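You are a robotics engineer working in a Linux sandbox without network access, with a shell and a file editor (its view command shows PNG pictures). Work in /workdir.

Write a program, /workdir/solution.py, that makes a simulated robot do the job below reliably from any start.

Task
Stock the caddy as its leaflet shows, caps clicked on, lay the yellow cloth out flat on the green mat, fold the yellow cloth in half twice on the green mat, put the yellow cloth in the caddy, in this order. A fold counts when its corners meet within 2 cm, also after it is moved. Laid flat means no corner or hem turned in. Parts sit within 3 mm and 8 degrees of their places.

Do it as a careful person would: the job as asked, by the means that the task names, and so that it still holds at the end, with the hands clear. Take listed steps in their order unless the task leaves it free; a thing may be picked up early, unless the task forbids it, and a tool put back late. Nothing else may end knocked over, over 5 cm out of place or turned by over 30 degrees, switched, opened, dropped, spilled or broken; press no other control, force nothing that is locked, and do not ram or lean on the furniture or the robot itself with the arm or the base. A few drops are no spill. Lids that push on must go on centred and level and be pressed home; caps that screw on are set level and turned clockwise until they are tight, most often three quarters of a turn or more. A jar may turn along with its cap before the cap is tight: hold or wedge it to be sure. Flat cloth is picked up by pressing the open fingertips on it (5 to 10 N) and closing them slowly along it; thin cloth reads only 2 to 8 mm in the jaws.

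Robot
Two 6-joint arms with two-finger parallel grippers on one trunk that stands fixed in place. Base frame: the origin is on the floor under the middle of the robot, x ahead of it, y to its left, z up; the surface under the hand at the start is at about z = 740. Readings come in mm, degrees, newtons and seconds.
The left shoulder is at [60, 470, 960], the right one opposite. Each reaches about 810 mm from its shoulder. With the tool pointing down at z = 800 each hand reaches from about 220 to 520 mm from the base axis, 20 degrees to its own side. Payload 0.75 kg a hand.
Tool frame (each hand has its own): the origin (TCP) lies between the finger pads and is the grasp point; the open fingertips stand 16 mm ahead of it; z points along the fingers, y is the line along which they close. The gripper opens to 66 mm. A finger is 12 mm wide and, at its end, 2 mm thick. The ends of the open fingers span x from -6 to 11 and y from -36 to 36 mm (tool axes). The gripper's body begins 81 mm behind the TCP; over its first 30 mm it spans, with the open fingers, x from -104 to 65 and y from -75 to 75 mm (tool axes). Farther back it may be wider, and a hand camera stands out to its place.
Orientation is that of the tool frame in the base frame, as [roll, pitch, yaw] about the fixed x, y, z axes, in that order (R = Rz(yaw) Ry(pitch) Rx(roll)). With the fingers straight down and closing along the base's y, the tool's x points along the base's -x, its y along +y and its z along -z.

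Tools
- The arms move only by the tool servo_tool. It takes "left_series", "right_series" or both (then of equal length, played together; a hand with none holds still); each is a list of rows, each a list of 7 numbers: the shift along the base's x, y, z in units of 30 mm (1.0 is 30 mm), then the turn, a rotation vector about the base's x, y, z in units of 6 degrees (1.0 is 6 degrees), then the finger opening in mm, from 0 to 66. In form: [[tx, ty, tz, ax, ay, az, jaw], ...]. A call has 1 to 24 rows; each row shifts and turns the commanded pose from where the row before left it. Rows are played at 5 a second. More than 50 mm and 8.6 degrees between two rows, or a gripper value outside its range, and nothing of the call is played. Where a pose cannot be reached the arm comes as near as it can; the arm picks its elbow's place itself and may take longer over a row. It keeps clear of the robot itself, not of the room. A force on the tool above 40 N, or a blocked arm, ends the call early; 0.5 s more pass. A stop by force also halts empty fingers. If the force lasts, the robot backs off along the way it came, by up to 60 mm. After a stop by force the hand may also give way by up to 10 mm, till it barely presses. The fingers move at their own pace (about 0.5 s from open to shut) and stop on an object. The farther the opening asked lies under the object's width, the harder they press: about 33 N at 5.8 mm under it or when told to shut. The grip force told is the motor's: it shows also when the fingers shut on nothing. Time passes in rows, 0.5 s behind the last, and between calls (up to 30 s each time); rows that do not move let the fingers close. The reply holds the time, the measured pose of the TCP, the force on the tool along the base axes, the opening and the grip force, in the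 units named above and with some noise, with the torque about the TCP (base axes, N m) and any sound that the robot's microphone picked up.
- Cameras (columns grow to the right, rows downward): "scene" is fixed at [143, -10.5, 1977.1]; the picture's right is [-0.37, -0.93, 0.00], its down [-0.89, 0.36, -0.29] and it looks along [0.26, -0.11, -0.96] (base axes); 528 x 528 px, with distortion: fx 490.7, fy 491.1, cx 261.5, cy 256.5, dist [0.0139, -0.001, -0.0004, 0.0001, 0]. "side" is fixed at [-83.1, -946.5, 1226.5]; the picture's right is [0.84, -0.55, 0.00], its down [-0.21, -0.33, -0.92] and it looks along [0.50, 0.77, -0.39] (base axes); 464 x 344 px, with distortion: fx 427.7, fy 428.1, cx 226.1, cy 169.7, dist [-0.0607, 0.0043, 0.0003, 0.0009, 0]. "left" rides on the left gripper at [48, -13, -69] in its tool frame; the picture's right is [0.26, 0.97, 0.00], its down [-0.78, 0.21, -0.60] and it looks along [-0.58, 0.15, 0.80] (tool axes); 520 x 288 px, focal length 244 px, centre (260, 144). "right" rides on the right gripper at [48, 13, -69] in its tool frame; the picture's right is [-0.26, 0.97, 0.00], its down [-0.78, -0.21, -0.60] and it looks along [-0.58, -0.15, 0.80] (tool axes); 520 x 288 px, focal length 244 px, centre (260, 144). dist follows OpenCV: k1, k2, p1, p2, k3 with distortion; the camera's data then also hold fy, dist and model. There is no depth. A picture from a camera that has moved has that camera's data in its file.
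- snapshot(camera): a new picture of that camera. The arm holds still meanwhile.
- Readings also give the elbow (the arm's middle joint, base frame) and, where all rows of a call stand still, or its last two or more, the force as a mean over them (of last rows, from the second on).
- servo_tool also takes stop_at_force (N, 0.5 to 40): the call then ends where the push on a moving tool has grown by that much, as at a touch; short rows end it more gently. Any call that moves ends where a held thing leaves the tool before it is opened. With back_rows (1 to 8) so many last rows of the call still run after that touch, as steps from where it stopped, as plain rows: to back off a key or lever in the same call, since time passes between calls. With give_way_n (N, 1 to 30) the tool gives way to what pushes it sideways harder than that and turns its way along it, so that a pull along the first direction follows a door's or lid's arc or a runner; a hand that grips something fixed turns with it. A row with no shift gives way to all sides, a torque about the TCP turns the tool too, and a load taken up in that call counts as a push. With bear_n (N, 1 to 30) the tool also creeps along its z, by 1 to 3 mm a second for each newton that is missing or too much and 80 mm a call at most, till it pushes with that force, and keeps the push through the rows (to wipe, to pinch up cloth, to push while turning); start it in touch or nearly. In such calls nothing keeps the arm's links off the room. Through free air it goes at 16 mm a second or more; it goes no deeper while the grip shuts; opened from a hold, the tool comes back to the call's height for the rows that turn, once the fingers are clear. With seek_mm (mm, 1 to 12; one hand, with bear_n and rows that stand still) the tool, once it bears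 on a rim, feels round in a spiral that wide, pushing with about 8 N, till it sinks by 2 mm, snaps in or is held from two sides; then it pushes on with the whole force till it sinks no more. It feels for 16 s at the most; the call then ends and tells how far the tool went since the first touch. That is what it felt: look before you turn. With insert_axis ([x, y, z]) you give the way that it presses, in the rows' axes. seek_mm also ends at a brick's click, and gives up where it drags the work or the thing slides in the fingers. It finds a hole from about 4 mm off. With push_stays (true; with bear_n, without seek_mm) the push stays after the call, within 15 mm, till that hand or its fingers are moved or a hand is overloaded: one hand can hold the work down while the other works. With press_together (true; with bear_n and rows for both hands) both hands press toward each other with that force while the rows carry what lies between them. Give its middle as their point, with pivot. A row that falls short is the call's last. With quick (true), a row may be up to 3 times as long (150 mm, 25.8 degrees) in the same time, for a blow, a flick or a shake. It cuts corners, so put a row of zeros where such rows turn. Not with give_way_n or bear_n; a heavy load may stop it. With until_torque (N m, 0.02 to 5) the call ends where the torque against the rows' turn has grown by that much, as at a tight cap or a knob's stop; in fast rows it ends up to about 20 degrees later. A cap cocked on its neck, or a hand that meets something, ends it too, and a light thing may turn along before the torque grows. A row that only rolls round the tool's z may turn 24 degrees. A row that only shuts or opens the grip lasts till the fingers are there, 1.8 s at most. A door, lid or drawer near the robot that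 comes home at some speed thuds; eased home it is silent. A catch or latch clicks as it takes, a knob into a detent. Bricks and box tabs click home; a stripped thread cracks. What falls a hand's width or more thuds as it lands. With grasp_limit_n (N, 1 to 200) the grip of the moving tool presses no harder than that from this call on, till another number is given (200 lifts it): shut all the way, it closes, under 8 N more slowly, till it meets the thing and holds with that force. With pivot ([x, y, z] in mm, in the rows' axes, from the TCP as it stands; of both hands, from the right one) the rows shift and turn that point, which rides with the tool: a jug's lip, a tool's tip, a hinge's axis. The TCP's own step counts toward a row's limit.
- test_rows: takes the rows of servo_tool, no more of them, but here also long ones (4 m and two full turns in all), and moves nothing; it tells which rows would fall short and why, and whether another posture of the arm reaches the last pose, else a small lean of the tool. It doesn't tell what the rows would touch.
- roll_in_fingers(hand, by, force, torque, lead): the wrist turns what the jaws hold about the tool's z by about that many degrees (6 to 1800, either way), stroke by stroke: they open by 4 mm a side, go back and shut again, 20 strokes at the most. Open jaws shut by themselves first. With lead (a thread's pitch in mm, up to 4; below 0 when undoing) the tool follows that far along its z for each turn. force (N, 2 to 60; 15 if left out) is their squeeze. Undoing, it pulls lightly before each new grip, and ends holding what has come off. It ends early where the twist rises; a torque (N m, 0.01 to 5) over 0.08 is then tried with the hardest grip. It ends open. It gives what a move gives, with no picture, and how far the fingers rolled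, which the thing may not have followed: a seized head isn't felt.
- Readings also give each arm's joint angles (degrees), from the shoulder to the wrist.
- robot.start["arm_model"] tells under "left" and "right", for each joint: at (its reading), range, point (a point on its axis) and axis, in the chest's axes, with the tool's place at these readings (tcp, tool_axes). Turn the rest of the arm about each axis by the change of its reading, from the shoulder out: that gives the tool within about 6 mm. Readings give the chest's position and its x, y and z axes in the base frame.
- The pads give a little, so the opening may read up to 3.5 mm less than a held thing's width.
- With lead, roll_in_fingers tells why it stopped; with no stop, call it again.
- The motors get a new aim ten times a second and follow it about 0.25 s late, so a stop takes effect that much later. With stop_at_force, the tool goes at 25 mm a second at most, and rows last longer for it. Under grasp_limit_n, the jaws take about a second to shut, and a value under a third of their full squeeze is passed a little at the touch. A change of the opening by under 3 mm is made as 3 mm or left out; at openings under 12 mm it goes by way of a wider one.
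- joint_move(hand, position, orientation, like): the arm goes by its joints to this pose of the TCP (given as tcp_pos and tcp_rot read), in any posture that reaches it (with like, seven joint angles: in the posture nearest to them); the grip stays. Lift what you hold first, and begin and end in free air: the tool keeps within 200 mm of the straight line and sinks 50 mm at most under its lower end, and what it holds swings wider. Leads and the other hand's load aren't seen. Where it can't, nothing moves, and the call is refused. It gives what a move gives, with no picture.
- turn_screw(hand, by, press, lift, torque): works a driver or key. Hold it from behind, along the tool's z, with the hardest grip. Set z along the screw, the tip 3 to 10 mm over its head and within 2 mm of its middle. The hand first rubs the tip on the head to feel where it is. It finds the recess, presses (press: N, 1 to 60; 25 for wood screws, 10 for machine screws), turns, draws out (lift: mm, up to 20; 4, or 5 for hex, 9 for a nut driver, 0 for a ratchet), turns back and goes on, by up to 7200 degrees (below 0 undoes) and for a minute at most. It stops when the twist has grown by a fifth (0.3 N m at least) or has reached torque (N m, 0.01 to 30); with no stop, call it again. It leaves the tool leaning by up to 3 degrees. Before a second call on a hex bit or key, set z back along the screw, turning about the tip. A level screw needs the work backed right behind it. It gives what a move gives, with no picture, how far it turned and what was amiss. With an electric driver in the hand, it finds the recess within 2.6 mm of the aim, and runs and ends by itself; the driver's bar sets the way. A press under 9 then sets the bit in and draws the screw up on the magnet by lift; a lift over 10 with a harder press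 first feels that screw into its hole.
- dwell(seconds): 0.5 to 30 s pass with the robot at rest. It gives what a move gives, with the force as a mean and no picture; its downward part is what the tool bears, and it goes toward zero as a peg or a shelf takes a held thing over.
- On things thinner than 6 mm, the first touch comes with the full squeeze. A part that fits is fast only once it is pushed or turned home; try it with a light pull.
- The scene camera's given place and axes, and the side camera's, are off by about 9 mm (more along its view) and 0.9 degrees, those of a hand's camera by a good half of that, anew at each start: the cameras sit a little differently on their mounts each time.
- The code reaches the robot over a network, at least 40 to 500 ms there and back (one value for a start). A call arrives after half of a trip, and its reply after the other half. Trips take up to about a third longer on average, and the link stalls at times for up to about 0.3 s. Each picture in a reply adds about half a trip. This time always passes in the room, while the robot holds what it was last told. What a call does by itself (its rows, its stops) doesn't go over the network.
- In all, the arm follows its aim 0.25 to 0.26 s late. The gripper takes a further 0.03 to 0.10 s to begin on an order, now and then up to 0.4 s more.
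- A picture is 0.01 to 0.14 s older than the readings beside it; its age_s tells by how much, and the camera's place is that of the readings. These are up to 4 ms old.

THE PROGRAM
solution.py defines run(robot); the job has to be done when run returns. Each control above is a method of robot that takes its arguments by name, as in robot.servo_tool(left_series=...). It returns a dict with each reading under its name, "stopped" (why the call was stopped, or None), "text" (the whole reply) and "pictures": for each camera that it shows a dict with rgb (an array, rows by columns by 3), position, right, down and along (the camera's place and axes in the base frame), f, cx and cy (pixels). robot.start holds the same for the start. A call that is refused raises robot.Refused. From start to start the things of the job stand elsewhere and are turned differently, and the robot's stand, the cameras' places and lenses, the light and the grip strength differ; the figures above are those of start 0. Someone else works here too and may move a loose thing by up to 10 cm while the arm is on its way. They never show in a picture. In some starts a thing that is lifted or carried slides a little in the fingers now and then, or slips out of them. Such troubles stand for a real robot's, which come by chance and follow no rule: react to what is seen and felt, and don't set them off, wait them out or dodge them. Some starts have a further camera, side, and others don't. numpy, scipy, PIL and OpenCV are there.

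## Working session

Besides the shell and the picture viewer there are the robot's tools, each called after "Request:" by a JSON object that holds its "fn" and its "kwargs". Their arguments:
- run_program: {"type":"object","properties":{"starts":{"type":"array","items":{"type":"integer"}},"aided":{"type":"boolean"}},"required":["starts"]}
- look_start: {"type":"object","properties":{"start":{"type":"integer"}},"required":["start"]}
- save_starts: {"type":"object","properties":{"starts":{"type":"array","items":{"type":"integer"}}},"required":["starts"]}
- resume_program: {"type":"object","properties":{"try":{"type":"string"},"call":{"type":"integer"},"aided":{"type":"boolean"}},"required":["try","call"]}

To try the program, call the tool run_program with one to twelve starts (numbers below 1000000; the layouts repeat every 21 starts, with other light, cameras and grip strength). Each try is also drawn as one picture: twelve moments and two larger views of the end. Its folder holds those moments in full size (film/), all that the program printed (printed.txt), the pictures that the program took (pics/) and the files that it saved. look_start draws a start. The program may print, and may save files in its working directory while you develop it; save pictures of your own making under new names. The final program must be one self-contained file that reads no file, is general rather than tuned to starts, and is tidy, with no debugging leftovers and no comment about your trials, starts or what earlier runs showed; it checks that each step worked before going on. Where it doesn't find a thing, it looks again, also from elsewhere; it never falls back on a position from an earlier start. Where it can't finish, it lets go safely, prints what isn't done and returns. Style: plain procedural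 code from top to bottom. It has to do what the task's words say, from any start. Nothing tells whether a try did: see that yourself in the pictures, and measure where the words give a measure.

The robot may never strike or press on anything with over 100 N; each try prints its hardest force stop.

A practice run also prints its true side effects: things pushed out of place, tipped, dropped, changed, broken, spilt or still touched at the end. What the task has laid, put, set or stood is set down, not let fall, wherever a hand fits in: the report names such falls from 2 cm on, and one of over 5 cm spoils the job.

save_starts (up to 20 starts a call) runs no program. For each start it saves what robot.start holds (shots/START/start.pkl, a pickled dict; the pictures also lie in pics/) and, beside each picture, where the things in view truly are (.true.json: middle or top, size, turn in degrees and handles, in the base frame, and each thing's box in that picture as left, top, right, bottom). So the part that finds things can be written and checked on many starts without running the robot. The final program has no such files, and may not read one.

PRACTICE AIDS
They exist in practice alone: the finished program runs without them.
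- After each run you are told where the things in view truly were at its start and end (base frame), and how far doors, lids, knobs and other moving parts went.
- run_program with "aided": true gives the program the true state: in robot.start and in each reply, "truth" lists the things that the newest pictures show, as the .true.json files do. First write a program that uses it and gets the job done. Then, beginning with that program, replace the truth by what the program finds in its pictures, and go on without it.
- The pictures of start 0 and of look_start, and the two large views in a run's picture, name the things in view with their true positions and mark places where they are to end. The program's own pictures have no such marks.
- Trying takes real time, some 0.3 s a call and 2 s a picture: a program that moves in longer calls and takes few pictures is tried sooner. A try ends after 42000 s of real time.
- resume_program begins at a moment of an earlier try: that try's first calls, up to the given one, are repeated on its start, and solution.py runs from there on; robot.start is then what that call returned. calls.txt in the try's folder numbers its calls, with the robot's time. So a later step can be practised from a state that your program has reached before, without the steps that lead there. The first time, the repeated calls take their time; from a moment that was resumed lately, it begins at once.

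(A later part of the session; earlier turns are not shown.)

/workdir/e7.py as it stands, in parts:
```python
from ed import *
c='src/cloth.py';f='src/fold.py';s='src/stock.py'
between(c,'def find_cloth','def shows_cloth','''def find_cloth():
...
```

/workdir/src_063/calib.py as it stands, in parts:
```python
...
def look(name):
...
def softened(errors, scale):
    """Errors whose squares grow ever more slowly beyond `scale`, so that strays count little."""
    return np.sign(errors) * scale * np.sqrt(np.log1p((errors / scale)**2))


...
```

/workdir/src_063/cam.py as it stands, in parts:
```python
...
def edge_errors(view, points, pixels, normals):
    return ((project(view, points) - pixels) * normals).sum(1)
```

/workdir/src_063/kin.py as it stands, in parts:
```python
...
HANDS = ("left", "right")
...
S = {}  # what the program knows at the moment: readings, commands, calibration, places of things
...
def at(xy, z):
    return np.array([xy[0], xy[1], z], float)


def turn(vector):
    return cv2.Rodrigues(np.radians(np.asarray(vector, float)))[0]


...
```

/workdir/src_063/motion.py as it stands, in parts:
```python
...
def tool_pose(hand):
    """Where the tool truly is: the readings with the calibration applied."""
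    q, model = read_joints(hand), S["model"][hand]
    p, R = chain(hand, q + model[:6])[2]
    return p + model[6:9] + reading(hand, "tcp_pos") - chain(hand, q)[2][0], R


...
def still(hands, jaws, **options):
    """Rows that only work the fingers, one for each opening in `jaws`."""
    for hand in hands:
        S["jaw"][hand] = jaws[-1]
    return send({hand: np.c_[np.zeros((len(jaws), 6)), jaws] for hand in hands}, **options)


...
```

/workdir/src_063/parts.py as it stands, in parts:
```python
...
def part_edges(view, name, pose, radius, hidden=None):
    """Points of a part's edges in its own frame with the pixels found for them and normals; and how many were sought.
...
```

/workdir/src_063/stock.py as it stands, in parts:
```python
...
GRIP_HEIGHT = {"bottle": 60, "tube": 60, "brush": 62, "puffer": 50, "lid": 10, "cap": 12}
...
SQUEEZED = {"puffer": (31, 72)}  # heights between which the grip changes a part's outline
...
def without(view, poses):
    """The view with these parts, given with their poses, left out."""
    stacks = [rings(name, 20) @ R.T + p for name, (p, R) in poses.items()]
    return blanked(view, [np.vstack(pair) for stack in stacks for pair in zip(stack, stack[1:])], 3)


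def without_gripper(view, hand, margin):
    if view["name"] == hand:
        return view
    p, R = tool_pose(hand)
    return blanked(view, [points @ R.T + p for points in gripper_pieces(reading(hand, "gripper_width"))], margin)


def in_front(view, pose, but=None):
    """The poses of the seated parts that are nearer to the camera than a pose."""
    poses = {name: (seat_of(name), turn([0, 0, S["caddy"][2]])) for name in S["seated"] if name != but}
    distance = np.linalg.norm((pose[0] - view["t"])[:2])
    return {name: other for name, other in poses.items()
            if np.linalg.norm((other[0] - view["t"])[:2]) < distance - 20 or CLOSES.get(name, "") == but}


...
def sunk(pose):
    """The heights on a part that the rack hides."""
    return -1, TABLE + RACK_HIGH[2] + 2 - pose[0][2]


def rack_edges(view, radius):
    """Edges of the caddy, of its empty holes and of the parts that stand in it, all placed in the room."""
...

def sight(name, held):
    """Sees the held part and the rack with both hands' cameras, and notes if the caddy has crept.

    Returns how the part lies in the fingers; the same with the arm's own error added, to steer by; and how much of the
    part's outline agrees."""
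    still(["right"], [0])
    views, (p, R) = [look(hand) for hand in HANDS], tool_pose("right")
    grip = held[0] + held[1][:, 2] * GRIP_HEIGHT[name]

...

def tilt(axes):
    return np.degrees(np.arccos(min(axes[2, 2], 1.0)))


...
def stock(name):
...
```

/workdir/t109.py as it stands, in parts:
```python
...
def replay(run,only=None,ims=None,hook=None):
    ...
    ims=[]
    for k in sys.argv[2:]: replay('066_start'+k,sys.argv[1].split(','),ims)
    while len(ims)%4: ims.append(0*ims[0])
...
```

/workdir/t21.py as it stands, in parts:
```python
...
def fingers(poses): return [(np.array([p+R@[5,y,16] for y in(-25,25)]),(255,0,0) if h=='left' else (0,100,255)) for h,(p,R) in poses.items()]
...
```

```bash
cd /workdir && timeout 570 python3 t111.py bottle,tube,brush,lid,cap 103 104 105 106 107 108 109 110 111 112 113 114 2>&1 | sed 's/lean [0-9]*//' | tail -150
```

```text
103 bottle 62 fit 0.89 slid [ 0.2 -0.4 -2.5] off [-10.9  -6.6  11.9] tilt 0.8   | [ 3 -3] 0.27 (near 0.27) | [-9  3] 0.45 (near 0.37) | [-3  0] 0.25 (near 0.25)
103 bottle 77 fit 0.82 slid [ 0.2 -0.4 -2.6] off [-7.2 -6.  20.4] tilt 0.5   | [3 0] 0.23 (near 0.23) | [0 3] 0.45 (near 0.45) | [0 3] 0.30 (near 0.30)
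103 bottle 90 fit 0.86 slid [ 0.5 -0.7 -2.6] off [  1.5   1.1 -22.2] tilt 0.5   | [ 3 -3] 0.05 (near 0.05) | [-6  9] 0.31 (near 0.28) | [-3  6] 0.12 (near 0.12)
103 tube 117 fit 0.80 slid [ 3.2 -0.9 -3.2] off [-10.   -5.5  10. ] tilt 1.5   | [-12  -9] 0.00 (near 0.00) | [-12  -9] 0.00 (near 0.00) | [-12  -9] 0.00 (near 0.00)
103 tube 130 fit 0.71 slid [ 0.8 -0.3 -3.7] off [ -1.7  -0.8 -23.7] tilt 2.3   | [-12  -9] 0.00 (near 0.00) | [-12  -9] 0.00 (near 0.00) | [-12  -9] 0.00 (near 0.00)
103 brush 156 fit 0.70 slid [-0.6 -1.2 -3.1] off [-9.5 -3.3 10.3] tilt 0.8   | [0 0] 0.70 (near 0.70) | [-9  6] 0.52 (near 0.50) | [0 0] 0.63 (near 0.63)
103 brush 168 fit 0.49 slid [-3.9 -1.9 -2.9] off [ -1.1  -3.4 -21.9] tilt 3.9   | [0 0] 0.42 (near 0.42) | [ 3 -3] 0.46 (near 0.46) | [0 0] 0.42 (near 0.42)
103 lid 240 fit 0.88 slid [-0.3  0.1 -1.9] off [-10.   -5.4  11.7] tilt 0.4   | [3 0] 0.04 (near 0.04) | [-6  9] 0.52 (near 0.49) | [6 0] 0.18 (near 0.18)
103 cap 275 fit 0.88 slid [ 1.5  0.2 -2.3] off [-8.8 -5.5 12.2] tilt 0.4   | [3 0] 0.05 (near 0.05) | [-6  9] 0.77 (near 0.76) | [3 3] 0.30 (near 0.30)
104 bottle 62 fit 0.82 slid [ 8.  -3.2  2.2] off [-5.1 -8.8 12.8] tilt 5.0   | [3 3] 0.25 (near 0.25) | [-6  9] 0.34 (near 0.30) | [3 3] 0.19 (near 0.19)
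104 bottle 67 fit 0.85 slid [ 8.  -3.2  2.2] off [-10.3  -3.   13.9] tilt 0.1   | [ 3 -3] 0.28 (near 0.28) | [-9  6] 0.47 (near 0.43) | [0 0] 0.27 (near 0.27)
104 bottle 81 fit 0.81 slid [ 4.6 -1.5  1.6] off [-12.2  -3.2  20.7] tilt 3.9   | [ 3 -6] 0.30 (near 0.30) | [-6  3] 0.46 (near 0.43) | [0 0] 0.29 (near 0.29)
104 bottle 96 fit 0.80 slid [ 6.5 -1.2  2.4] off [  1.   -0.1 -21.6] tilt 2.5   | [ 0 -3] 0.01 (near 0.01) | [-6  9] 0.33 (near 0.26) | [-6  3] 0.11 (near 0.10)
104 tube 122 fit 0.81 slid [3.  1.  1.3] off [-7.8 -4.5 13.7] tilt 1.6   | [-12  -9] 0.00 (near 0.00) | [-12  -9] 0.00 (near 0.00) | [-12  -9] 0.00 (near 0.00)
104 tube 137 fit 0.76 slid [2.4 1.1 1.5] off [ -0.5   0.4 -22.8] tilt 0.1   | [-12  -9] 0.00 (near 0.00) | [-12  -9] 0.00 (near 0.00) | [-12  -9] 0.00 (near 0.00)
104 brush 162 fit 0.67 slid [-0.3 -3.   0.1] off [-12.3  -6.2  11.9] tilt 2.7   | [0 0] 0.65 (near 0.65) | [0 0] 0.24 (near 0.24) | [0 0] 0.54 (near 0.54)
104 brush 175 fit 0.59 slid [-2.3 -2.   0.5] off [ -1.4  -2.5 -21.9] tilt 3.0   | [-3  0] 0.44 (near 0.44) | [-3  3] 0.44 (near 0.44) | [-3  0] 0.43 (near 0.43)
104 lid 305 fit 0.87 slid [-0.8  0.1  1.1] off [-10.2  -3.9  11.9] tilt 0.3   | [12 -6] 0.00 (near -0.09) | [-3  6] 0.43 (near 0.43) | [12 -3] 0.12 (near 0.02)
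104 cap 340 fit 0.92 slid [ 1.9 -0.  -0.8] off [-10.4  -6.7  20. ] tilt 1.5   | [3 0] 0.05 (near 0.05) | [-6  9] 0.76 (near 0.75) | [3 3] 0.31 (near 0.31)
105 bottle 98 fit 0.85 slid [ 0.8 -0.  -0.8] off [-12.4  -3.7  11.5] tilt 0.7   | [3 0] 0.22 (near 0.22) | [-12   6] 0.29 (near 0.19) | [0 0] 0.18 (near 0.18)
105 bottle 111 fit 0.78 slid [ 1.1 -0.6 -0.8] off [  2.   -0.6 -22.4] tilt 0.7   | [-3  3] 0.00 (near 0.00) | [-9  9] 0.30 (near 0.23) | [-6  6] 0.10 (near 0.09)
105 tube 137 fit 0.80 slid [ 1.7  0.8 -1.4] off [-12.2  -4.2  10.4] tilt 0.9   | [-12  -9] 0.00 (near 0.00) | [-12  -9] 0.00 (near 0.00) | [-12  -9] 0.00 (near 0.00)
105 tube 151 fit 0.78 slid [ 1.6  0.9 -0.5] off [-9.6 -5.2 21.3] tilt 1.3   | [-12  -9] 0.00 (near 0.00) | [-12  -9] 0.00 (near 0.00) | [-12  -9] 0.00 (near 0.00)
105 tube 166 fit 0.74 slid [-1.3  1.4 -1.3] off [ -3.2  -1.2 -22.8] tilt 2.4   | [-12  -9] 0.00 (near 0.00) | [-12  -9] 0.00 (near 0.00) | [-12  -9] 0.00 (near 0.00)
105 brush 191 fit 0.63 slid [ 2.5 -0.6 -0.1] off [-12.2  -1.7  12.5] tilt 1.5   | [0 0] 0.70 (near 0.70) | [-3  6] 0.24 (near 0.24) | [0 3] 0.57 (near 0.57)
105 brush 204 fit 0.33 slid [ 0.1  0.3 -0.8] off [ -0.6  -3.1 -22.5] tilt 3.2   | [-3  0] 0.41 (near 0.41) | [-3  3] 0.40 (near 0.40) | [-3  0] 0.40 (near 0.40)
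105 lid 265 fit 0.87 slid [-0.7  0.2 -1.2] off [-12.3  -2.5  10.4] tilt 0.3   | [12 -6] 0.00 (near -0.05) | [-9  9] 0.50 (near 0.47) | [12 -3] 0.16 (near 0.09)
105 cap 303 fit 0.91 slid [ 2.6  0.2 -1.9] off [-9.5 -3.5 15.6] tilt 0.3   | [0 0] 0.13 (near 0.13) | [-3  9] 0.67 (near 0.67) | [0 3] 0.32 (near 0.32)
106 bottle 95 fit 0.85 slid [1.1 0.9 0.7] off [-10.2  -3.3  13.2] tilt 1.8   | [ 3 -3] 0.32 (near 0.32) | [-9  6] 0.67 (near 0.57) | [0 0] 0.34 (near 0.34)
106 bottle 110 fit 0.85 slid [2.  0.6 0.8] off [  1.   -1.  -22.5] tilt 0.9   | [0 0] 0.02 (near 0.02) | [-6  9] 0.32 (near 0.28) | [-6  9] 0.13 (near 0.12)
106 tube 136 fit 0.87 slid [ 2.2 -1.2  0.6] off [-12.   -7.5  11.8] tilt 2.1   | [-12  -9] 0.00 (near 0.00) | [-12  -9] 0.00 (near 0.00) | [-12  -9] 0.00 (near 0.00)
106 tube 148 fit 0.77 slid [ 2.7 -1.   0.6] off [ -0.1   0.1 -23.1] tilt 0.8   | [-12  -9] 0.00 (near 0.00) | [-12  -9] 0.00 (near 0.00) | [-12  -9] 0.00 (near 0.00)
106 brush 173 fit 0.74 slid [1.5 0.5 0.2] off [-13.5  -5.2  12.7] tilt 2.0   | [0 0] 0.78 (near 0.78) | [-9  9] 0.86 (near 0.75) | [0 0] 0.72 (near 0.72)
106 brush 185 fit 0.54 slid [-1.3  0.9  0.4] off [ -1.7  -2.6 -21.5] tilt 2.0   | [-3  0] 0.42 (near 0.42) | [-3  3] 0.43 (near 0.43) | [-3  0] 0.42 (near 0.42)
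106 lid 330 fit 0.85 slid [-1.6  0.1 -3.3] off [-9.6 -4.4 10.9] tilt 1.0   | [12 -6] 0.00 (near -0.03) | [-12   9] 0.42 (near 0.35) | [ 9 -3] 0.12 (near 0.10)
106 cap 361 fit 0.97 slid [-0.6 -0.1 -5.9] off [-8.3 -4.8 10.1] tilt 0.1   | [-3  0] 0.27 (near 0.27) | [-12   9] 0.84 (near 0.75) | [-3  0] 0.48 (near 0.48)
107 bottle 62 fit 0.89 slid [0.9 0.8 2.5] off [-11.   -3.4  21.9] tilt 2.1   | [6 0] 0.23 (near 0.21) | [-6  9] 0.52 (near 0.46) | [3 0] 0.24 (near 0.24)
107 bottle 74 fit 0.87 slid [1.  0.7 2.5] off [  2.2   1.2 -21.6] tilt 0.4   | [ 0 -3] 0.05 (near 0.05) | [ 3 -3] 0.25 (near 0.25) | [ 3 -3] 0.14 (near 0.14)
107 tube 100 fit 0.92 slid [ 0.1  0.2 -0.8] off [-10.2  -6.6  10.1] tilt 0.9   | [-12  -9] 0.00 (near 0.00) | [-12  -9] 0.00 (near 0.00) | [-12  -9] 0.00 (near 0.00)
107 tube 112 fit 0.85 slid [-0.7  0.3 -0.7] off [ -0.4  -0.3 -23.9] tilt 0.9   | [-12  -9] 0.00 (near 0.00) | [-12  -9] 0.00 (near 0.00) | [-12  -9] 0.00 (near 0.00)
107 brush 138 fit 0.77 slid [0.9 0.4 2.5] off [-12.9  -4.3  14.2] tilt 1.3   | [ 3 -3] 0.72 (near 0.72) | [-9  9] 0.78 (near 0.70) | [3 0] 0.66 (near 0.66)
107 brush 151 fit 0.63 slid [-1.6  0.8  2.3] off [ -1.5  -2.6 -21.9] tilt 3.3   | [ 0 -3] 0.43 (near 0.43) | [-3  0] 0.45 (near 0.45) | [ 0 -3] 0.43 (near 0.43)
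107 lid 229 fit 0.79 slid [-2.1  0.1 -0.6] off [-9.7 -5.7 10.8] tilt 0.6   | [12 -6] 0.00 (near -0.04) | [-12   9] 0.36 (near 0.35) | [15 -6] 0.11 (near 0.09)
107 cap 268 fit 0.93 slid [-2.8  0.1 -1.5] off [-8.6 -5.9 16.6] tilt 0.4   | [ 0 -3] 0.22 (near 0.22) | [-9  9] 0.80 (near 0.74) | [ 0 -3] 0.44 (near 0.44)
108 bottle 62 fit 0.85 slid [ 2.6  0.3 -1.8] off [-10.7  -5.6  14.4] tilt 1.3   | [ 3 -3] 0.23 (near 0.23) | [-9  9] 0.28 (near 0.22) | [-3  3] 0.17 (near 0.17)
108 bottle 75 fit 0.77 slid [ 2.9  0.2 -1.7] off [  1.6  -0.2 -21.5] tilt 0.6   | [ 0 -3] 0.02 (near 0.02) | [-3  9] 0.24 (near 0.24) | [ 3 -3] 0.08 (near 0.08)
108 tube 102 fit 0.77 slid [-0.5  2.1 -0.8] off [-13.9  -3.1  13.3] tilt 2.1   | [-12  -9] 0.00 (near 0.00) | [-12  -9] 0.00 (near 0.00) | [-12  -9] 0.00 (near 0.00)
108 tube 114 fit 0.79 slid [-1.1  1.6 -0.9] off [ -1.8   0.  -22.2] tilt 1.1   | [-12  -9] 0.00 (near 0.00) | [-12  -9] 0.00 (near 0.00) | [-12  -9] 0.00 (near 0.00)
108 brush 140 fit 0.87 slid [0.9 0.8 0.3] off [-8.  -6.3 12.1] tilt 1.8   | [3 0] 0.58 (near 0.58) | [-9  6] 0.78 (near 0.75) | [0 3] 0.61 (near 0.61)
108 brush 152 fit 0.75 slid [-1.8  1.2 -0.5] off [ -2.7   1.5 -21.9] tilt 2.9   | [ 0 -3] 0.41 (near 0.41) | [0 0] 0.51 (near 0.51) | [0 0] 0.44 (near 0.44)
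108 lid 215 fit 0.93 slid [ 0.1  0.3 -0.9] off [-12.9  -6.4  12.6] tilt 0.7   | [6 3] 0.06 (near 0.05) | [-3  9] -0.06 (near -0.06) | [ 6 -6] -0.06 (near -0.10)
108 cap 248 fit 0.89 slid [ 3.3  0.  -5.7] off [-7.4 -2.5 10.1] tilt 0.3   | [-3  0] 0.22 (near 0.22) | [-6  9] 0.75 (near 0.74) | [-3  3] 0.41 (near 0.41)
109 bottle 61 fit 0.85 slid [ 2.1 -0.2 -1.6] off [-8.8 -5.  12.4] tilt 0.8   | [ 0 -3] 0.35 (near 0.35) | [-9  6] 0.60 (near 0.52) | [-3  3] 0.37 (near 0.37)
109 bottle 73 fit 0.89 slid [ 2.5 -0.4 -1.6] off [  1.3   0.9 -22.5] tilt 0.3   | [0 0] 0.02 (near 0.02) | [-6  9] 0.31 (near 0.27) | [-3  6] 0.11 (near 0.11)
109 tube 99 fit 0.87 slid [-0.6 -0.9  0.4] off [-11.4  -6.   12.4] tilt 1.9   | [-12  -9] 0.00 (near 0.00) | [-12  -9] 0.00 (near 0.00) | [-12  -9] 0.00 (near 0.00)
109 tube 111 fit 0.80 slid [-2.5 -0.5  0.3] off [ -0.7  -0.6 -23.5] tilt 1.4   | [-12  -9] 0.00 (near 0.00) | [-12  -9] 0.00 (near 0.00) | [-12  -9] 0.00 (near 0.00)
109 brush 136 fit 0.72 slid [0.7 0.5 0.2] off [-12.   -2.5  11.1] tilt 1.0   | [ 0 -3] 0.70 (near 0.70) | [-12   9] 0.69 (near 0.62) | [0 0] 0.63 (near 0.63)
109 brush 149 fit 0.60 slid [-2.   0.7  0.3] off [ -1.9  -3.7 -21.6] tilt 3.2   | [-3  0] 0.40 (near 0.40) | [-3  0] 0.46 (near 0.46) | [-3  0] 0.41 (near 0.41)
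109 lid 221 fit 0.79 slid [-1.9  0.1 -1.4] off [-8.  -3.1 14.5] tilt 0.6   | [12 -6] 0.00 (near -0.05) | [0 3] 0.42 (near 0.42) | [12 -3] 0.15 (near 0.10)
109 cap 258 fit 0.92 slid [ 1.   0.  -2.1] off [-6.2 -8.9 16.9] tilt 1.6   | [0 0] 0.12 (near 0.12) | [-9  9] 0.79 (near 0.74) | [0 3] 0.35 (near 0.35)
110 bottle 77 fit 0.85 slid [ 3.2 -0.6 -1.5] off [-9.7 -3.3 14.3] tilt 1.5   | [0 3] 0.34 (near 0.34) | [-6  6] 0.53 (near 0.46) | [-3  3] 0.34 (near 0.34)
110 bottle 89 fit 0.86 slid [ 3.3 -0.8 -1.5] off [  1.9   0.3 -22.2] tilt 0.1   | [3 0] 0.04 (near 0.04) | [-3  9] 0.30 (near 0.30) | [3 0] 0.11 (near 0.11)
110 tube 116 fit 0.83 slid [ 2.8  1.5 -1.6] off [-8.8 -0.2 14. ] tilt 2.3   | [-12  -9] 0.00 (near 0.00) | [-12  -9] 0.00 (near 0.00) | [-12  -9] 0.00 (near 0.00)
110 tube 128 fit 0.84 slid [-2.4  1.6 -1.5] off [-11.8  -9.4  22.3] tilt 4.4   | [-12  -9] 0.00 (near 0.00) | [-12  -9] 0.00 (near 0.00) | [-12  -9] 0.00 (near 0.00)
110 tube 133 fit 0.84 slid [-2.6  1.6 -1.2] off [-11.1  -5.6  12. ] tilt 0.4   | [-12  -9] 0.00 (near 0.00) | [-12  -9] 0.00 (near 0.00) | [-12  -9] 0.00 (near 0.00)
110 tube 145 fit 0.81 slid [-3.   1.  -2.1] off [ -1.6  -0.1 -23. ] tilt 0.9   | [-12  -9] 0.00 (near 0.00) | [-12  -9] 0.00 (near 0.00) | [-12  -9] 0.00 (near 0.00)
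110 brush 171 fit 0.56 slid [-2.3 -0.6  0.9] off [-16.   -0.7  16.5] tilt 1.3   | [-3 -3] 0.72 (near 0.72) | [-12   6] 0.46 (near 0.37) | [-3  0] 0.62 (near 0.62)
110 brush 186 fit 0.48 slid [-6.3  1.6  1.5] off [  0.   -2.2 -15.6] tilt 3.3   | [-6  0] 0.42 (near 0.40) | [-9  3] 0.41 (near 0.37) | [-6  0] 0.41 (near 0.39)
110 lid 246 fit 0.84 slid [-0.7  0.1 -1.9] off [-9.9 -1.6 11.5] tilt 0.4   | [3 0] 0.05 (near 0.05) | [3 9] 0.53 (near 0.53) | [18 -3] 0.18 (near 0.13)
110 cap 306 fit 0.89 slid [ 3.4  0.1 -4. ] off [-5.4 -2.7 18.4] tilt 2.4   | [0 3] 0.13 (near 0.13) | [-3  9] 0.74 (near 0.74) | [0 6] 0.33 (near 0.33)
111 bottle 61 fit 0.82 slid [ 3.7 -0.6 -1.3] off [-8.9 -3.9 13.1] tilt 1.2   | [3 0] 0.35 (near 0.35) | [-9  9] 0.48 (near 0.41) | [0 3] 0.30 (near 0.30)
111 bottle 72 fit 0.84 slid [ 4.4 -0.7 -1.4] off [  0.8  -0.4 -22.5] tilt 0.7   | [ 3 -3] 0.05 (near 0.05) | [-6  9] 0.29 (near 0.28) | [3 0] 0.11 (near 0.11)
111 tube 99 fit 0.86 slid [ 1.6  0.1 -1.1] off [-10.5  -4.9  12.4] tilt 1.0   | [-12  -9] 0.00 (near 0.00) | [-12  -9] 0.00 (near 0.00) | [-12  -9] 0.00 (near 0.00)
111 tube 112 fit 0.73 slid [ 0.3  0.4 -1.1] off [ -0.5   0.1 -23.7] tilt 0.5   | [-12  -9] 0.00 (near 0.00) | [-12  -9] 0.00 (near 0.00) | [-12  -9] 0.00 (near 0.00)
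111 brush 138 fit 0.77 slid [-1.1 -1.  -1.5] off [-12.6  -3.6  13.1] tilt 0.9   | [ 0 -3] 0.68 (near 0.68) | [3 0] 0.28 (near 0.28) | [3 0] 0.56 (near 0.56)
111 brush 151 fit 0.54 slid [-3.8 -0.5 -1.4] off [ -1.1  -2.3 -21.9] tilt 2.8   | [0 0] 0.42 (near 0.42) | [0 0] 0.50 (near 0.50) | [0 0] 0.44 (near 0.44)
111 lid 211 fit 0.94 slid [ 0.6 -0.  -2.4] off [-9.2 -0.5 11. ] tilt 0.2   | [3 0] 0.12 (near 0.12) | [-6  9] 0.41 (near 0.40) | [3 0] 0.21 (near 0.21)
111 lid 225 fit 0.89 slid [ 0.4  0.1 -2.3] off [-10.   -4.8  18.7] tilt 1.0   | [ 6 -3] 0.09 (near 0.08) | [-3  9] 0.40 (near 0.40) | [6 0] 0.17 (near 0.06)
111 cap 263 fit 0.85 slid [ 0.1 -0.2 -1.7] off [-10.2  -5.3  17. ] tilt 0.3   | [3 0] 0.09 (near 0.09) | [-9  9] 0.80 (near 0.75) | [3 0] 0.34 (near 0.34)
112 bottle 62 fit 0.88 slid [ 2.3 -0.4 -0.2] off [-10.4  -6.5  14.2] tilt 0.7   | [3 0] 0.31 (near 0.31) | [-12   9] 0.51 (near 0.44) | [0 3] 0.30 (near 0.30)
112 bottle 74 fit 0.84 slid [ 2.8 -0.5 -0.3] off [  0.5   0.1 -22.4] tilt 0.3   | [0 0] 0.07 (near 0.07) | [-9  9] 0.29 (near 0.23) | [0 0] 0.14 (near 0.14)
112 tube 101 fit 0.84 slid [ 3.8 -0.1  0.4] off [-9.9 -4.8 12.8] tilt 1.7   | [-12  -9] 0.00 (near 0.00) | [-12  -9] 0.00 (near 0.00) | [-12  -9] 0.00 (near 0.00)
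112 tube 116 fit 0.81 slid [ 3.6  0.4 -0.3] off [ -0.3  -0.3 -22.9] tilt 0.2   | [-12  -9] 0.00 (near 0.00) | [-12  -9] 0.00 (near 0.00) | [-12  -9] 0.00 (near 0.00)
112 brush 142 fit 0.59 slid [-0.6 -2.2 -1.6] off [-11.1  -6.   11.8] tilt 1.4   | [ 0 -3] 0.68 (near 0.68) | [-3  0] 0.32 (near 0.32) | [ 0 -3] 0.57 (near 0.57)
112 brush 154 fit 0.62 slid [-3.2 -3.  -1.3] off [ -0.4  -2.1 -21.9] tilt 2.8   | [-3  0] 0.41 (near 0.41) | [-3  0] 0.43 (near 0.43) | [-3  0] 0.41 (near 0.41)
112 lid 215 fit 0.92 slid [ 0.   0.2 -1. ] off [-10.6  -4.1  12.2] tilt 0.7   | [ 6 -3] 0.03 (near 0.02) | [-9  9] 0.51 (near 0.50) | [ 9 -3] 0.18 (near 0.16)
112 cap 251 fit 0.92 slid [ 0.   0.1 -1.7] off [-7.9 -6.1 16.3] tilt 0.8   | [ 3 -3] 0.10 (near 0.10) | [-9  9] 0.77 (near 0.73) | [3 0] 0.34 (near 0.34)
113 bottle 69 fit 0.82 slid [ 1.  -0.8 -0.3] off [-8.3 -5.8 11.8] tilt 1.3   | [ 3 -3] 0.36 (near 0.36) | [-9  6] 0.45 (near 0.41) | [0 0] 0.33 (near 0.33)
113 bottle 81 fit 0.90 slid [ 1.4 -1.  -0.3] off [  1.1   0.5 -22.7] tilt 0.4   | [0 0] 0.02 (near 0.02) | [-6  9] 0.28 (near 0.23) | [-6  9] 0.10 (near 0.10)
113 tube 108 fit 0.84 slid [ 3.1 -0.3  0. ] off [-9.6 -3.2 12.9] tilt 1.3   | [-12  -9] 0.00 (near 0.00) | [-12  -9] 0.00 (near 0.00) | [-12  -9] 0.00 (near 0.00)
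113 tube 120 fit 0.84 slid [2.4 0.2 0. ] off [ -0.6  -0.  -23.7] tilt 0.5   | [-12  -9] 0.00 (near 0.00) | [-12  -9] 0.00 (near 0.00) | [-12  -9] 0.00 (near 0.00)
113 brush 145 fit 0.71 slid [-1.2  1.3 -0.1] off [-13.1  -3.3  14.1] tilt 1.2   | [ 0 -3] 0.65 (near 0.65) | [-6  3] 0.26 (near 0.24) | [ 0 -3] 0.51 (near 0.51)
113 brush 156 fit 0.56 slid [-3.9  1.1 -0.1] off [ -2.   -2.8 -20. ] tilt 3.0   | [-3  0] 0.42 (near 0.42) | [0 0] 0.52 (near 0.52) | [-3  0] 0.44 (near 0.44)
113 lid 216 fit 0.87 slid [-1.2  0.2 -2.7] off [-8.7 -3.1 11. ] tilt 0.6   | [ 0 -3] 0.11 (near 0.11) | [-9  9] 0.40 (near 0.36) | [ 3 -3] 0.15 (near 0.15)
113 cap 276 fit 0.87 slid [ 0.   0.  -2.4] off [-6.6 -7.2 18.9] tilt 1.5   | [0 0] 0.10 (near 0.10) | [-9  9] 0.76 (near 0.72) | [0 0] 0.33 (near 0.33)
114 bottle 66 fit 0.61 slid [ 0.7 -0.8  1.3] off [-7.7 -5.4 16.7] tilt 3.6   | [ 0 -3] 0.23 (near 0.23) | [-12   6] 0.47 (near 0.32) | [-3  0] 0.25 (near 0.25)
114 bottle 80 fit 0.81 slid [ 2.3 -1.  -3.7] off [  1.6  -0.3 -23.3] tilt 0.7   | [-3  0] 0.05 (near 0.05) | [-9  9] 0.28 (near 0.18) | [0 0] 0.10 (near 0.10)
114 tube 107 fit 0.85 slid [3.3 1.1 2.8] off [-10.6  -3.7  12.1] tilt 2.1   | [-12  -9] 0.00 (near 0.00) | [-12  -9] 0.00 (near 0.00) | [-12  -9] 0.00 (near 0.00)
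114 tube 118 fit 0.75 slid [2.  1.1 1.7] off [ -1.1  -0.2 -24. ] tilt 1.1   | [-12  -9] 0.00 (near 0.00) | [-12  -9] 0.00 (near 0.00) | [-12  -9] 0.00 (near 0.00)
114 brush 144 fit 0.80 slid [ 2.7 -1.6 -0.8] off [-10.6  -2.7  14.9] tilt 2.7   | [0 0] 0.69 (near 0.69) | [-9  9] 0.36 (near 0.33) | [0 3] 0.58 (near 0.58)
114 brush 155 fit 0.58 slid [ 0.2 -0.8 -0.6] off [ -0.8  -1.6 -21.5] tilt 2.0   | [0 0] 0.46 (near 0.46) | [0 0] 0.49 (near 0.49) | [0 0] 0.46 (near 0.46)
114 lid 233 fit 1.00 slid [-0.9 -0.   1.9] off [-9.9 -5.8 11.1] tilt 1.0   | [ 9 -3] 0.00 (near -0.05) | [-3  9] 0.54 (near 0.54) | [12 -3] 0.19 (near 0.04)
114 cap 267 fit 0.93 slid [ 0.8  0.2 -3.8] off [-12.3  -5.8  11.3] tilt 0.4   | [0 0] 0.18 (near 0.18) | [-12   9] 0.83 (near 0.76) | [0 0] 0.40 (near 0.40)
```

```bash
cd /workdir && python3 - <<'E'
s=open('src/stock.py').read()
a=s.index("def sight(name, held):"); b=s.index("def tilt(axes):")
new='''def fit_held(name, held, views):
    """Fits the held part and the rack in both hands' views.

    Returns how much of the part's outline agrees; how it lies in the fingers; the same with the arm's own error added,
    to steer by; the cameras' drift; and the caddy's."""
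    p, R = tool_pose("right")
    grip = held[0] + held[1][:, 2] * GRIP_HEIGHT[name]

    def in_tool(x):
        turned = turn([x[15], x[16], 0]) @ held[1] @ turn([0, 0, x[17]])
        return grip + x[12:15] - turned[:, 2] * GRIP_HEIGHT[name], turned

    def scene(x):
        fitted = [dict(view, R=view["R"] @ turn(y[:3]), t=view["t"] + y[3:] - at(x[18:], 0))
                  for view, y in zip(views, (x[:6], x[6:12]))]
        swivel = fitted[1]["R"] @ views[1]["R"].T
        foot, axes = in_tool(x)
        return fitted, (fitted[1]["t"] + swivel @ (p + R @ foot - views[1]["t"]), swivel @ R @ axes)

    def errors(x):
        fitted, (foot, axes) = scene(x)
        return (np.concatenate([edge_errors(view, *edges) for view, edges in zip(fitted, rack)]),
                np.concatenate([edge_errors(view, e[0] @ axes.T + foot, *e[1:]) for view, (e, _) in zip(fitted, part)]))

    start = x = np.r_[S.get("drift", np.zeros(12)), np.zeros(8)]
    drift = 1.0 if "drift" in S else 3.0
    spread = np.r_[[0.3] * 3, [2 * drift] * 3, [0.2] * 3, [drift] * 3, 2, 0.7, 3, 1.5, 4, 2.5, 1, 1]
    for radius in (10, 6, 4, 2.5, 2.5):
        fitted, pose = scene(x)
        rack = [rack_edges(without(without_gripper(view, "right", 4), {name: pose}), radius) for view in fitted]
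        part = [part_edges(without(without_gripper(view, "right", 0), in_front(view, pose)), name, pose, radius, hidden)
                for view, hidden in zip(fitted, (sunk(pose), SQUEEZED.get(name, sunk(pose))))]
        x = least_squares(lambda x: np.r_[0.5 * softened(np.concatenate(errors(x)), radius / 4), (x - start) / spread],
                          x, x_scale=spread, max_nfev=8).x
    fit = (np.abs(errors(x)[1]) < 1.3).sum() / max(sum(count for _, count in part), 25)
    foot, axes = scene(np.r_[x[:18], 0, 0])[1]
    dbg("sight", x, round(fit, 2), [len(e[0]) for e in rack], [len(e[0][0]) for e in part], name)
    return fit, in_tool(x), ((foot - p) @ R, R.T @ axes), x[:12] * np.repeat([0, 1, 0, 1], 3), at(x[18:], 0)


def sight(name, held):
    """Sees how the held part lies, as `fit_held` tells it. If that fits poorly, the part may have slid in the fingers."""
    still(["right"], [0])
    views = [look(hand) for hand in HANDS]
    best = fit_held(name, held, views)
    for slid in (22, 11, -9):
        if best[0] < 0.62:
            other = fit_held(name, (held[0] + slid * held[1][:, 2], held[1]), views)
            dbg("slid", slid, round(best[0], 2), round(other[0], 2), ((other[1][0] - held[0]) @ held[1]).round())
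            best = other if other[0] > max(best[0] + 0.12, 0.55) else best
    fit, held, steer, S["drift"], crept = best
    S["caddy"] = S["caddy"] + crept
    return held, steer, fit


'''
s=s[:a]+new+s[b:]
open('src/stock.py','w').write(s)
E
cat > t112.py <<'E'
from t109 import *
def d(*a):
    if a[0]=='slid': print('      ',*a)
offl.dbg=d
for k in sys.argv[2:]: replay('066_start'+k,sys.argv[1].split(','))
E
(timeout 560 python3 t112.py puffer 106 103 104 105 107 108 109 110 111 112 113 114 > v/o1.txt 2>&1 & timeout 560 python3 t112.py brush 106 103 104 105 107 108 109 110 111 112 113 114 > v/o2.txt 2>&1; wait); cat v/o1.txt v/o2.txt | sed 's/lean [0-9]*//'
```

```text
106 puffer 210 fit 0.62 slid [-1.9 -0.5 -5.4] off [-8.4 -2.6  6.6] tilt 0.6  
106 puffer 217 fit 0.72 slid [-0.2 -1.5 -9.5] off [-8.  -9.1 15.5] tilt 1.8  
106 puffer 230 fit 0.71 slid [-4.6 -1.4 -9.3] off [-10.8 -11.2  16.8] tilt 4.3  
       slid 22 0.45 0.49 [-2. -4. 22.]
       slid 11 0.45 0.61 [ 4.  2. 10.]
       slid -9 0.61 0.11 [  1.   1. -10.]
106 puffer 243 fit 0.61 slid [ 0.2 -3.1  0.7] off [  8.1   1.7 -14.1] tilt 5.5  
       slid 22 0.27 0.32 [ 2.  2. 16.]
       slid 11 0.27 0.73 [ 5.  5. 10.]
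106 puffer 251 fit 0.73 slid [ 7. -3. 11.] off [ 2.8 -5.9 34.3] tilt 6.9  
106 puffer 255 fit 0.74 slid [ 7.4 -2.9 10.4] off [-2.6 -2.6 31. ] tilt 5.5  
106 puffer 259 fit 0.72 slid [ 7.5 -2.9 10.2] off [-1.  -3.  31.9] tilt 3.7  
106 puffer 263 fit 0.72 slid [ 7.4 -2.9 10.2] off [-3.5 -4.1 31.8] tilt 4.5  
106 puffer 268 fit 0.71 slid [ 7.4 -3.  10.1] off [-3.  -7.  33.4] tilt 3.1  
106 puffer 272 fit 0.68 slid [ 7.4 -3.   9.9] off [-5.7 -5.7 29.3] tilt 3.0  
106 puffer 276 fit 0.72 slid [ 7.8 -2.9  9.9] off [-6.7 -7.7 28.8] tilt 3.1  
       slid 22 0.51 0.2 [-1. -1. 21.]
       slid 11 0.51 0.37 [-1. -1. 10.]
       slid -9 0.51 0.72 [ 7.  9. -7.]
106 puffer 287 fit 0.72 slid [19.7 -1.8  3.5] off [ 12.8   2.8 -19.4] tilt 8.2  
       slid 22 0.48 0.24 [-4. -4. 21.]
       slid 11 0.48 0.68 [-6. -8.  9.]
106 puffer 294 fit 0.68 slid [ 7.8 -2.1 10.8] off [ -7.6 -12.5  30.5] tilt 3.9  
       slid 22 0.54 0.24 [ 0. -0. 24.]
       slid 11 0.54 0.19 [-1. -3. 11.]
       slid -9 0.54 0.61 [  1.  -1. -10.]
106 puffer 306 fit 0.54 slid [ 1.9 -4.3  9.9] off [-0.7 -3.6 -4.1] tilt 10.6  
103 puffer 193 fit 0.74 slid [-0.8 -0.9 -2.1] off [-12.   -4.8  12.1] tilt 0.9  
103 puffer 205 fit 0.76 slid [-4.2 -0.6 -2.1] off [-10.9  -8.5  19.3] tilt 4.0  
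       slid 22 0.42 0.38 [-1. -1. 22.]
       slid 11 0.42 0.4 [ 4.  4. 13.]
       slid -9 0.42 0.42 [ 1.  1. -6.]
103 puffer 217 fit 0.42 slid [-3.3 -0.2 -4.7] off [ -0.1   0.2 -24.8] tilt 1.0  
104 puffer 199 fit 0.78 slid [ 0.9 -0.7 -0.8] off [-10.7  -5.2  10.3] tilt 1.8  
104 puffer 211 fit 0.69 slid [-0.5 -1.1 -1.2] off [-8.6 -5.  20.3] tilt 1.4  
104 puffer 223 fit 0.75 slid [-4.2 -0.5 -0.7] off [-12.6  -9.2  19.7] tilt 3.8  
104 puffer 235 fit 0.75 slid [-6.7 -0.4 -0.4] off [-11.1  -7.5  19.4] tilt 2.1  
104 puffer 247 fit 0.77 slid [-6.2 -1.  -0.3] off [-7.6 -5.6 20.6] tilt 1.3  
104 puffer 259 fit 0.70 slid [-7.2 -1.1 -0.5] off [-9.8 -4.3 17.9] tilt 0.7  
104 puffer 270 fit 0.77 slid [-8.8 -0.8  0.5] off [-7.7 -6.4 19.9] tilt 0.5  
       slid 22 0.42 0.34 [-1. -1. 23.]
       slid 11 0.42 0.27 [-0. -1. 10.]
       slid -9 0.42 0.38 [ 1.  1. -6.]
104 puffer 282 fit 0.42 slid [-9.2 -1.2 -0.9] off [  1.   -1.2 -23.6] tilt 0.4  
105 puffer 228 fit 0.75 slid [-0.9 -1.3 -1.1] off [-13.2  -5.5  12.8] tilt 1.2  
       slid 22 0.33 0.44 [-1. -1. 23.]
       slid 11 0.33 0.28 [ 4.  2. 12.]
       slid -9 0.33 0.48 [ 1.  2. -7.]
105 puffer 242 fit 0.33 slid [ 0.4 -0.6 -3.1] off [ -0.1   0.1 -23.7] tilt 0.8  
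107 puffer 176 fit 0.75 slid [-1.3  0.1  0.7] off [-12.4  -4.3  12.4] tilt 2.3  
107 puffer 181 fit 0.71 slid [-1.4  0.   0.8] off [-7.8 -7.4 13.2] tilt 1.7  
107 puffer 193 fit 0.69 slid [-4.4  0.4  0.5] off [-12.2  -6.8  20.3] tilt 3.9  
       slid 22 0.38 0.41 [-0. -0. 22.]
       slid 11 0.38 0.46 [ 5.  4. 12.]
       slid -9 0.38 0.37 [-1. -0. -4.]
107 puffer 206 fit 0.38 slid [-4.9  0.6  0.3] off [ -0.   -0.6 -23.7] tilt 1.4  
108 puffer 177 fit 0.72 slid [ 1.8 -2.  -2.3] off [-12.4  -3.9  12. ] tilt 2.5  
       slid 22 0.45 0.51 [-1. -1. 22.]
       slid 11 0.45 0.41 [ 3.  2. 14.]
       slid -9 0.45 0.41 [ 0. -0. -5.]
108 puffer 192 fit 0.45 slid [ 5.1 -2.  -5.7] off [  4.6   2.6 -26.8] tilt 3.3  
109 puffer 174 fit 0.75 slid [-0.2 -0.  -2. ] off [-8.  -5.4 10.5] tilt 1.5  
109 puffer 186 fit 0.73 slid [-3.8  0.3 -2.1] off [-11.   -7.   19.2] tilt 4.2  
       slid 22 0.38 0.44 [ 0.  0. 22.]
       slid 11 0.38 0.33 [-0. -1.  9.]
       slid -9 0.38 0.28 [ 0.  0. -5.]
109 puffer 198 fit 0.38 slid [-3.7  0.2 -2.4] off [  0.4  -0.9 -23.9] tilt 1.4  
110 puffer 211 fit 0.76 slid [ 0.3 -1.3 -3.4] off [-7.1 -0.2 13.3] tilt 2.4  
       slid 22 0.57 0.38 [-1. -2. 22.]
       slid 11 0.57 0.33 [ 4.  3. 12.]
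       slid -9 0.57 0.48 [-1. -1. -4.]
110 puffer 223 fit 0.57 slid [ 0.2 -1.2 -3.5] off [ -0.    1.7 -23.6] tilt 1.7  
111 puffer 176 fit 0.71 slid [ 1.  -0.8  0.1] off [-12.7  -3.9  11.3] tilt 1.4  
       slid 22 0.45 0.44 [-2. -4. 23.]
       slid 11 0.45 0.31 [ 3.  1. 14.]
       slid -9 0.45 0.38 [ 1.  1. -8.]
111 puffer 187 fit 0.45 slid [ 0.5 -0.5  0.2] off [ -0.6   2.6 -20.7] tilt 2.0  
112 puffer 179 fit 0.76 slid [-1.3 -1.6 -1.1] off [-11.5  -4.7  11.3] tilt 1.1  
       slid 22 0.41 0.52 [-1. -1. 22.]
       slid 11 0.41 0.4 [ 4.  3. 13.]
       slid -9 0.41 0.41 [ 1.  1. -6.]
112 puffer 192 fit 0.41 slid [-0.9 -1.8 -3. ] off [  0.7  -0.4 -24.1] tilt 1.0  
113 puffer 181 fit 0.74 slid [-2.  -2.6 -2.2] off [-10.6  -5.2  10. ] tilt 2.2  
       slid 22 0.36 0.34 [-2. -1. 22.]
       slid 11 0.36 0.32 [ 3.  3. 11.]
       slid -9 0.36 0.41 [ 1.  0. -6.]
113 puffer 192 fit 0.36 slid [-1.4 -3.1 -3.7] off [  1.5  -1.  -23.5] tilt 0.7  
114 puffer 180 fit 0.71 slid [1.5 0.5 0.5] off [-12.3  -3.2  11.6] tilt 0.6  
114 puffer 192 fit 0.68 slid [-3.  -1.4  0.8] off [-14.3  -6.2  17.9] tilt 4.3  
114 puffer 197 fit 0.74 slid [-3.4 -1.9  0.1] off [-9.7 -5.5 12.7] tilt 0.2  
       slid 22 0.33 0.32 [-0. -1. 22.]
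       slid 11 0.33 0.19 [-1. -0. 10.]
       slid -9 0.33 0.3 [ 1.  1. -6.]
114 puffer 210 fit 0.33 slid [-3.7 -1.9 -1.1] off [ -0.5  -0.4 -23.7] tilt 0.4  
106 brush 173 fit 0.73 slid [1.5 0.5 0.2] off [-13.7  -5.3  12.8] tilt 1.9  
       slid 22 0.54 0.5 [-0. -2. 23.]
       slid 11 0.54 0.4 [-0. -1. 12.]
       slid -9 0.54 0.49 [-1. -1. -5.]
106 brush 185 fit 0.54 slid [-0.8  0.9  0.3] off [ -1.5  -2.2 -21.6] tilt 1.7  
103 brush 156 fit 0.70 slid [-0.5 -1.2 -3.2] off [-9.7 -3.5 10.3] tilt 0.7  
       slid 22 0.5 0.49 [ 0. -1. 23.]
       slid 11 0.5 0.46 [ 0. -2. 10.]
       slid -9 0.5 0.52 [ 0. -1. -6.]
103 brush 168 fit 0.50 slid [-3.4 -1.9 -3. ] off [ -1.   -3.2 -22. ] tilt 3.7  
104 brush 162 fit 0.64 slid [-0.2 -3.1  0. ] off [-12.4  -6.2  12. ] tilt 2.7  
       slid 22 0.57 0.53 [-1. -2. 22.]
       slid 11 0.57 0.51 [-1. -1. 11.]
       slid -9 0.57 0.43 [-1.  1. -6.]
104 brush 175 fit 0.57 slid [-2.3 -2.   0.4] off [ -1.5  -2.7 -21.9] tilt 3.1  
105 brush 191 fit 0.66 slid [ 2.5 -0.6 -0.1] off [-11.9  -1.6  12. ] tilt 1.5  
       slid 22 0.34 0.24 [-0. -0. 22.]
       slid 11 0.34 0.35 [-1. -0. 12.]
       slid -9 0.34 0.33 [-1.  1. -7.]
105 brush 204 fit 0.34 slid [-0.3  0.4 -0.8] off [ -0.8  -3.3 -22.9] tilt 3.4  
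107 brush 138 fit 0.80 slid [1.1 0.4 2.1] off [-13.1  -4.5  14.2] tilt 1.2  
107 brush 151 fit 0.63 slid [-1.3  0.8  2.2] off [ -1.5  -2.7 -22. ] tilt 3.3  
108 brush 140 fit 0.86 slid [0.8 0.8 0.4] off [-8.  -6.4 12.1] tilt 1.8  
108 brush 152 fit 0.75 slid [-1.5  1.1 -0.4] off [ -2.5   1.2 -21.8] tilt 2.6  
109 brush 136 fit 0.75 slid [ 0.9  0.5 -0. ] off [-12.3  -2.9  11.3] tilt 0.9  
       slid 22 0.61 0.48 [-0. -2. 22.]
       slid 11 0.61 0.47 [-0. -2. 10.]
       slid -9 0.61 0.47 [-0.  0. -8.]
109 brush 149 fit 0.61 slid [-1.9  0.6  0.2] off [ -1.8  -3.8 -21.5] tilt 3.2  
       slid 22 0.55 0.4 [ 0. -3. 20.]
       slid 11 0.55 0.54 [ 1. -2.  7.]
       slid -9 0.55 0.69 [ 1. -3. -6.]
110 brush 171 fit 0.69 slid [-3.5 -0.8 -5.9] off [-15.8  -1.1   9.5] tilt 0.9  
       slid 22 0.59 0.4 [-2. -3. 23.]
       slid 11 0.59 0.51 [-2. -2. 11.]
       slid -9 0.59 0.43 [-1. -2. -7.]
110 brush 186 fit 0.59 slid [-7.5  1.7 -5.1] off [  0.1  -2.1 -22.5] tilt 1.9  
111 brush 138 fit 0.76 slid [-1.  -1.  -1.5] off [-12.7  -3.6  13.1] tilt 1.0  
       slid 22 0.52 0.51 [-1. -2. 24.]
       slid 11 0.52 0.5 [-0. -1. 10.]
       slid -9 0.52 0.45 [-1. -0. -6.]
111 brush 151 fit 0.52 slid [-3.6 -0.5 -1.3] off [ -1.1  -2.2 -21.8] tilt 2.7  
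       slid 22 0.58 0.49 [ 2. -2. 21.]
       slid 11 0.58 0.44 [ 2. -2.  7.]
       slid -9 0.58 0.57 [ 2. -1. -2.]
112 brush 142 fit 0.58 slid [-0.5 -2.3 -1.6] off [-11.1  -6.2  12. ] tilt 1.6  
112 brush 154 fit 0.62 slid [-3.  -3.1 -1.3] off [ -0.4  -2.3 -21.8] tilt 2.7  
113 brush 145 fit 0.68 slid [-1.2  1.3 -0.2] off [-13.1  -3.2  14.2] tilt 1.2  
       slid 22 0.59 0.51 [ 0. -2. 22.]
       slid 11 0.59 0.55 [ 0. -1.  9.]
       slid -9 0.59 0.41 [ 1. -0. -7.]
113 brush 156 fit 0.59 slid [-4.   1.2 -0.1] off [ -2.1  -2.8 -20. ] tilt 3.1  
114 brush 144 fit 0.80 slid [ 2.7 -1.6 -0.8] off [-10.6  -2.7  15.1] tilt 2.7  
       slid 22 0.56 0.48 [-1. -4. 21.]
       slid 11 0.56 0.45 [-1. -1. 11.]
       slid -9 0.56 0.51 [-1. -1. -6.]
114 brush 155 fit 0.56 slid [-0.7 -0.8 -0.8] off [ -1.2  -2.4 -21.8] tilt 3.6  
```

```bash
cd /workdir && grep -n "max(best\[0\]" src/stock.py && sed -i 's/max(best\[0\] + 0.12, 0.55)/max(best[0] + 0.12, 0.57)/' src/stock.py; grep -n "clearance(" src/*.py; sed -n 136,160p src/calib.py; cat strip.py | head -60
```

```text
308:            best = other if other[0] > max(best[0] + 0.12, 0.55) else best
src/cloth.py:193:    return cost if cost > 100 else cost + 12 * max(0, 10 - clearance(gripper @ pose[1].T + pose[0]))
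src/cloth.py:356:            if min(clearance(GRIPPER @ R.T + p) for p, R in poses.values()) > 10:
src/fold.py:124:        if R[2, 2] < -0.68 and clearance(GRIPPER @ R.T + p) > 11:
src/fold.py:471:    dbg("  scoop", S["askew"], strain("right", shifted(poses["right"], 20 * inward)), wrist_span("right", poses["right"]), clearance(GRIPPER @ R.T + p))
src/fold.py:472:    if clearance(GRIPPER @ R.T + p) < 4 or not ready(poses, SCOOP_OPENING, corners, views):
src/stock.py:39:def clearance(points, but=None):
src/stock.py:77:            + 4 * max(0, 7 - clearance(points, name)) + max(0, 12 - np.min(to_heap, initial=99))

def search_caddy(view, near, within):
    """The caddy's place (x, y, yaw) that best explains a view, and its score from 0 to 1."""
    patches = caddy_patches(view)
    best, score = np.array(near), 0.0
    for reach, step, yaws in ((within, 15, np.arange(-24, 25, 8)), (16, 4, np.arange(-6, 7, 2))):
        shifts = grid(*[np.arange(-reach, reach + 1, step)] * 2, 0)
        centre, score = best, 0.0
        for yaw in yaws:
            caddy = centre + [0, 0, yaw]
            scores = np.mean([sample(colour, project(view, from_caddy(points, caddy) + shifts[:, None]), 0.3, 0).mean(1)
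                              for points, colour in patches], 0)
            if scores.max() > score:
                best, score = caddy + shifts[scores.argmax()], scores.max()
    return best, score


def aimed_at_caddy(view, reach, count):
    """The view with its camera turned so that the caddy appears where it is known to be: the likeliest ways."""
    patches = [(from_caddy(points), colour) for points, colour in caddy_patches(view)]
    angles = np.linspace(-reach, reach, 13)
    turns = np.array([[a, b, c, 0, 0, 0] for a in angles for b in angles for c in angles[2:11:2]])
    scores = np.array([sum(sample(colour, project(nudged(view, x), points), 0.4, 0).mean() for points, colour in patches)
                       for x in turns])
    chosen = []
# strip.py [out]: src without the development lines -> final file
import ast,sys,re
DEV={'dbg','report','shots'}
src=''.join(open(f'/workdir/src/{m}.py').read().rstrip('\n')+'\n\n\n' for m in 'kin cam motion calib survey parts stock cloth fold main'.split())
lines=src.split('\n');drop=set(i for i,l in enumerate(lines) if l.endswith('# dev'))
keep=set()
for node in ast.walk(ast.parse(src)):
    if isinstance(node,ast.stmt) and not hasattr(node,'body'):
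        dev=isinstance(node,ast.Expr) and isinstance(node.value,ast.Call) and getattr(node.value.func,'id','') in DEV
        (drop if dev else keep).update(range(node.lineno-1,node.end_lineno))
for i in sorted(drop&keep):
    if not lines[i].endswith('# dev'): print('MIXED',lines[i])
out='\n'.join(l for i,l in enumerate(lines) if i not in drop)
out=re.sub(r'\n{4,}','\n\n\n',out).strip('\n')+'\n'
out=open('/workdir/src/head.txt').read()+out
tree=ast.parse(out)
names=[n.id for n in ast.walk(tree) if isinstance(n,ast.Name) and isinstance(n.ctx,ast.Load)]
for n in tree.body:
    ds=[n.name] if isinstance(n,(ast.FunctionDef,ast.ClassDef)) else [t.id for a in getattr(n,'targets',[]) for t in ast.walk(a) if isinstance(t,ast.Name)]
    for d in ds:
        if d not in names and d!='run': print('unused',d)
    if isinstance(n,ast.FunctionDef):
        st={x.id for x in ast.walk(n) if isinstance(x,ast.Name) and isinstance(x.ctx,ast.Store)}|{a.arg for x in ast.walk(n) if isinstance(x,ast.arguments) for a in x.args}
        ld={x.id for x in ast.walk(n) if isinstance(x,ast.Name) and isinstance(x.ctx,ast.Load)}
        if st-ld-{'_'}: print('unused in',n.name,st-ld-{'_'})
for k in set(re.findall(r'S\["([^"]+)"\]',out)):
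    if out.count(f'"{k}"')<2 and f'{k}=' not in out: print('S key once',k)
open(sys.argv[1] if len(sys.argv)>1 else '/workdir/final.py','w').write(out)
print(len(out.split('\n')),'lines; longest',max(map(len,out.split('\n'))))
```

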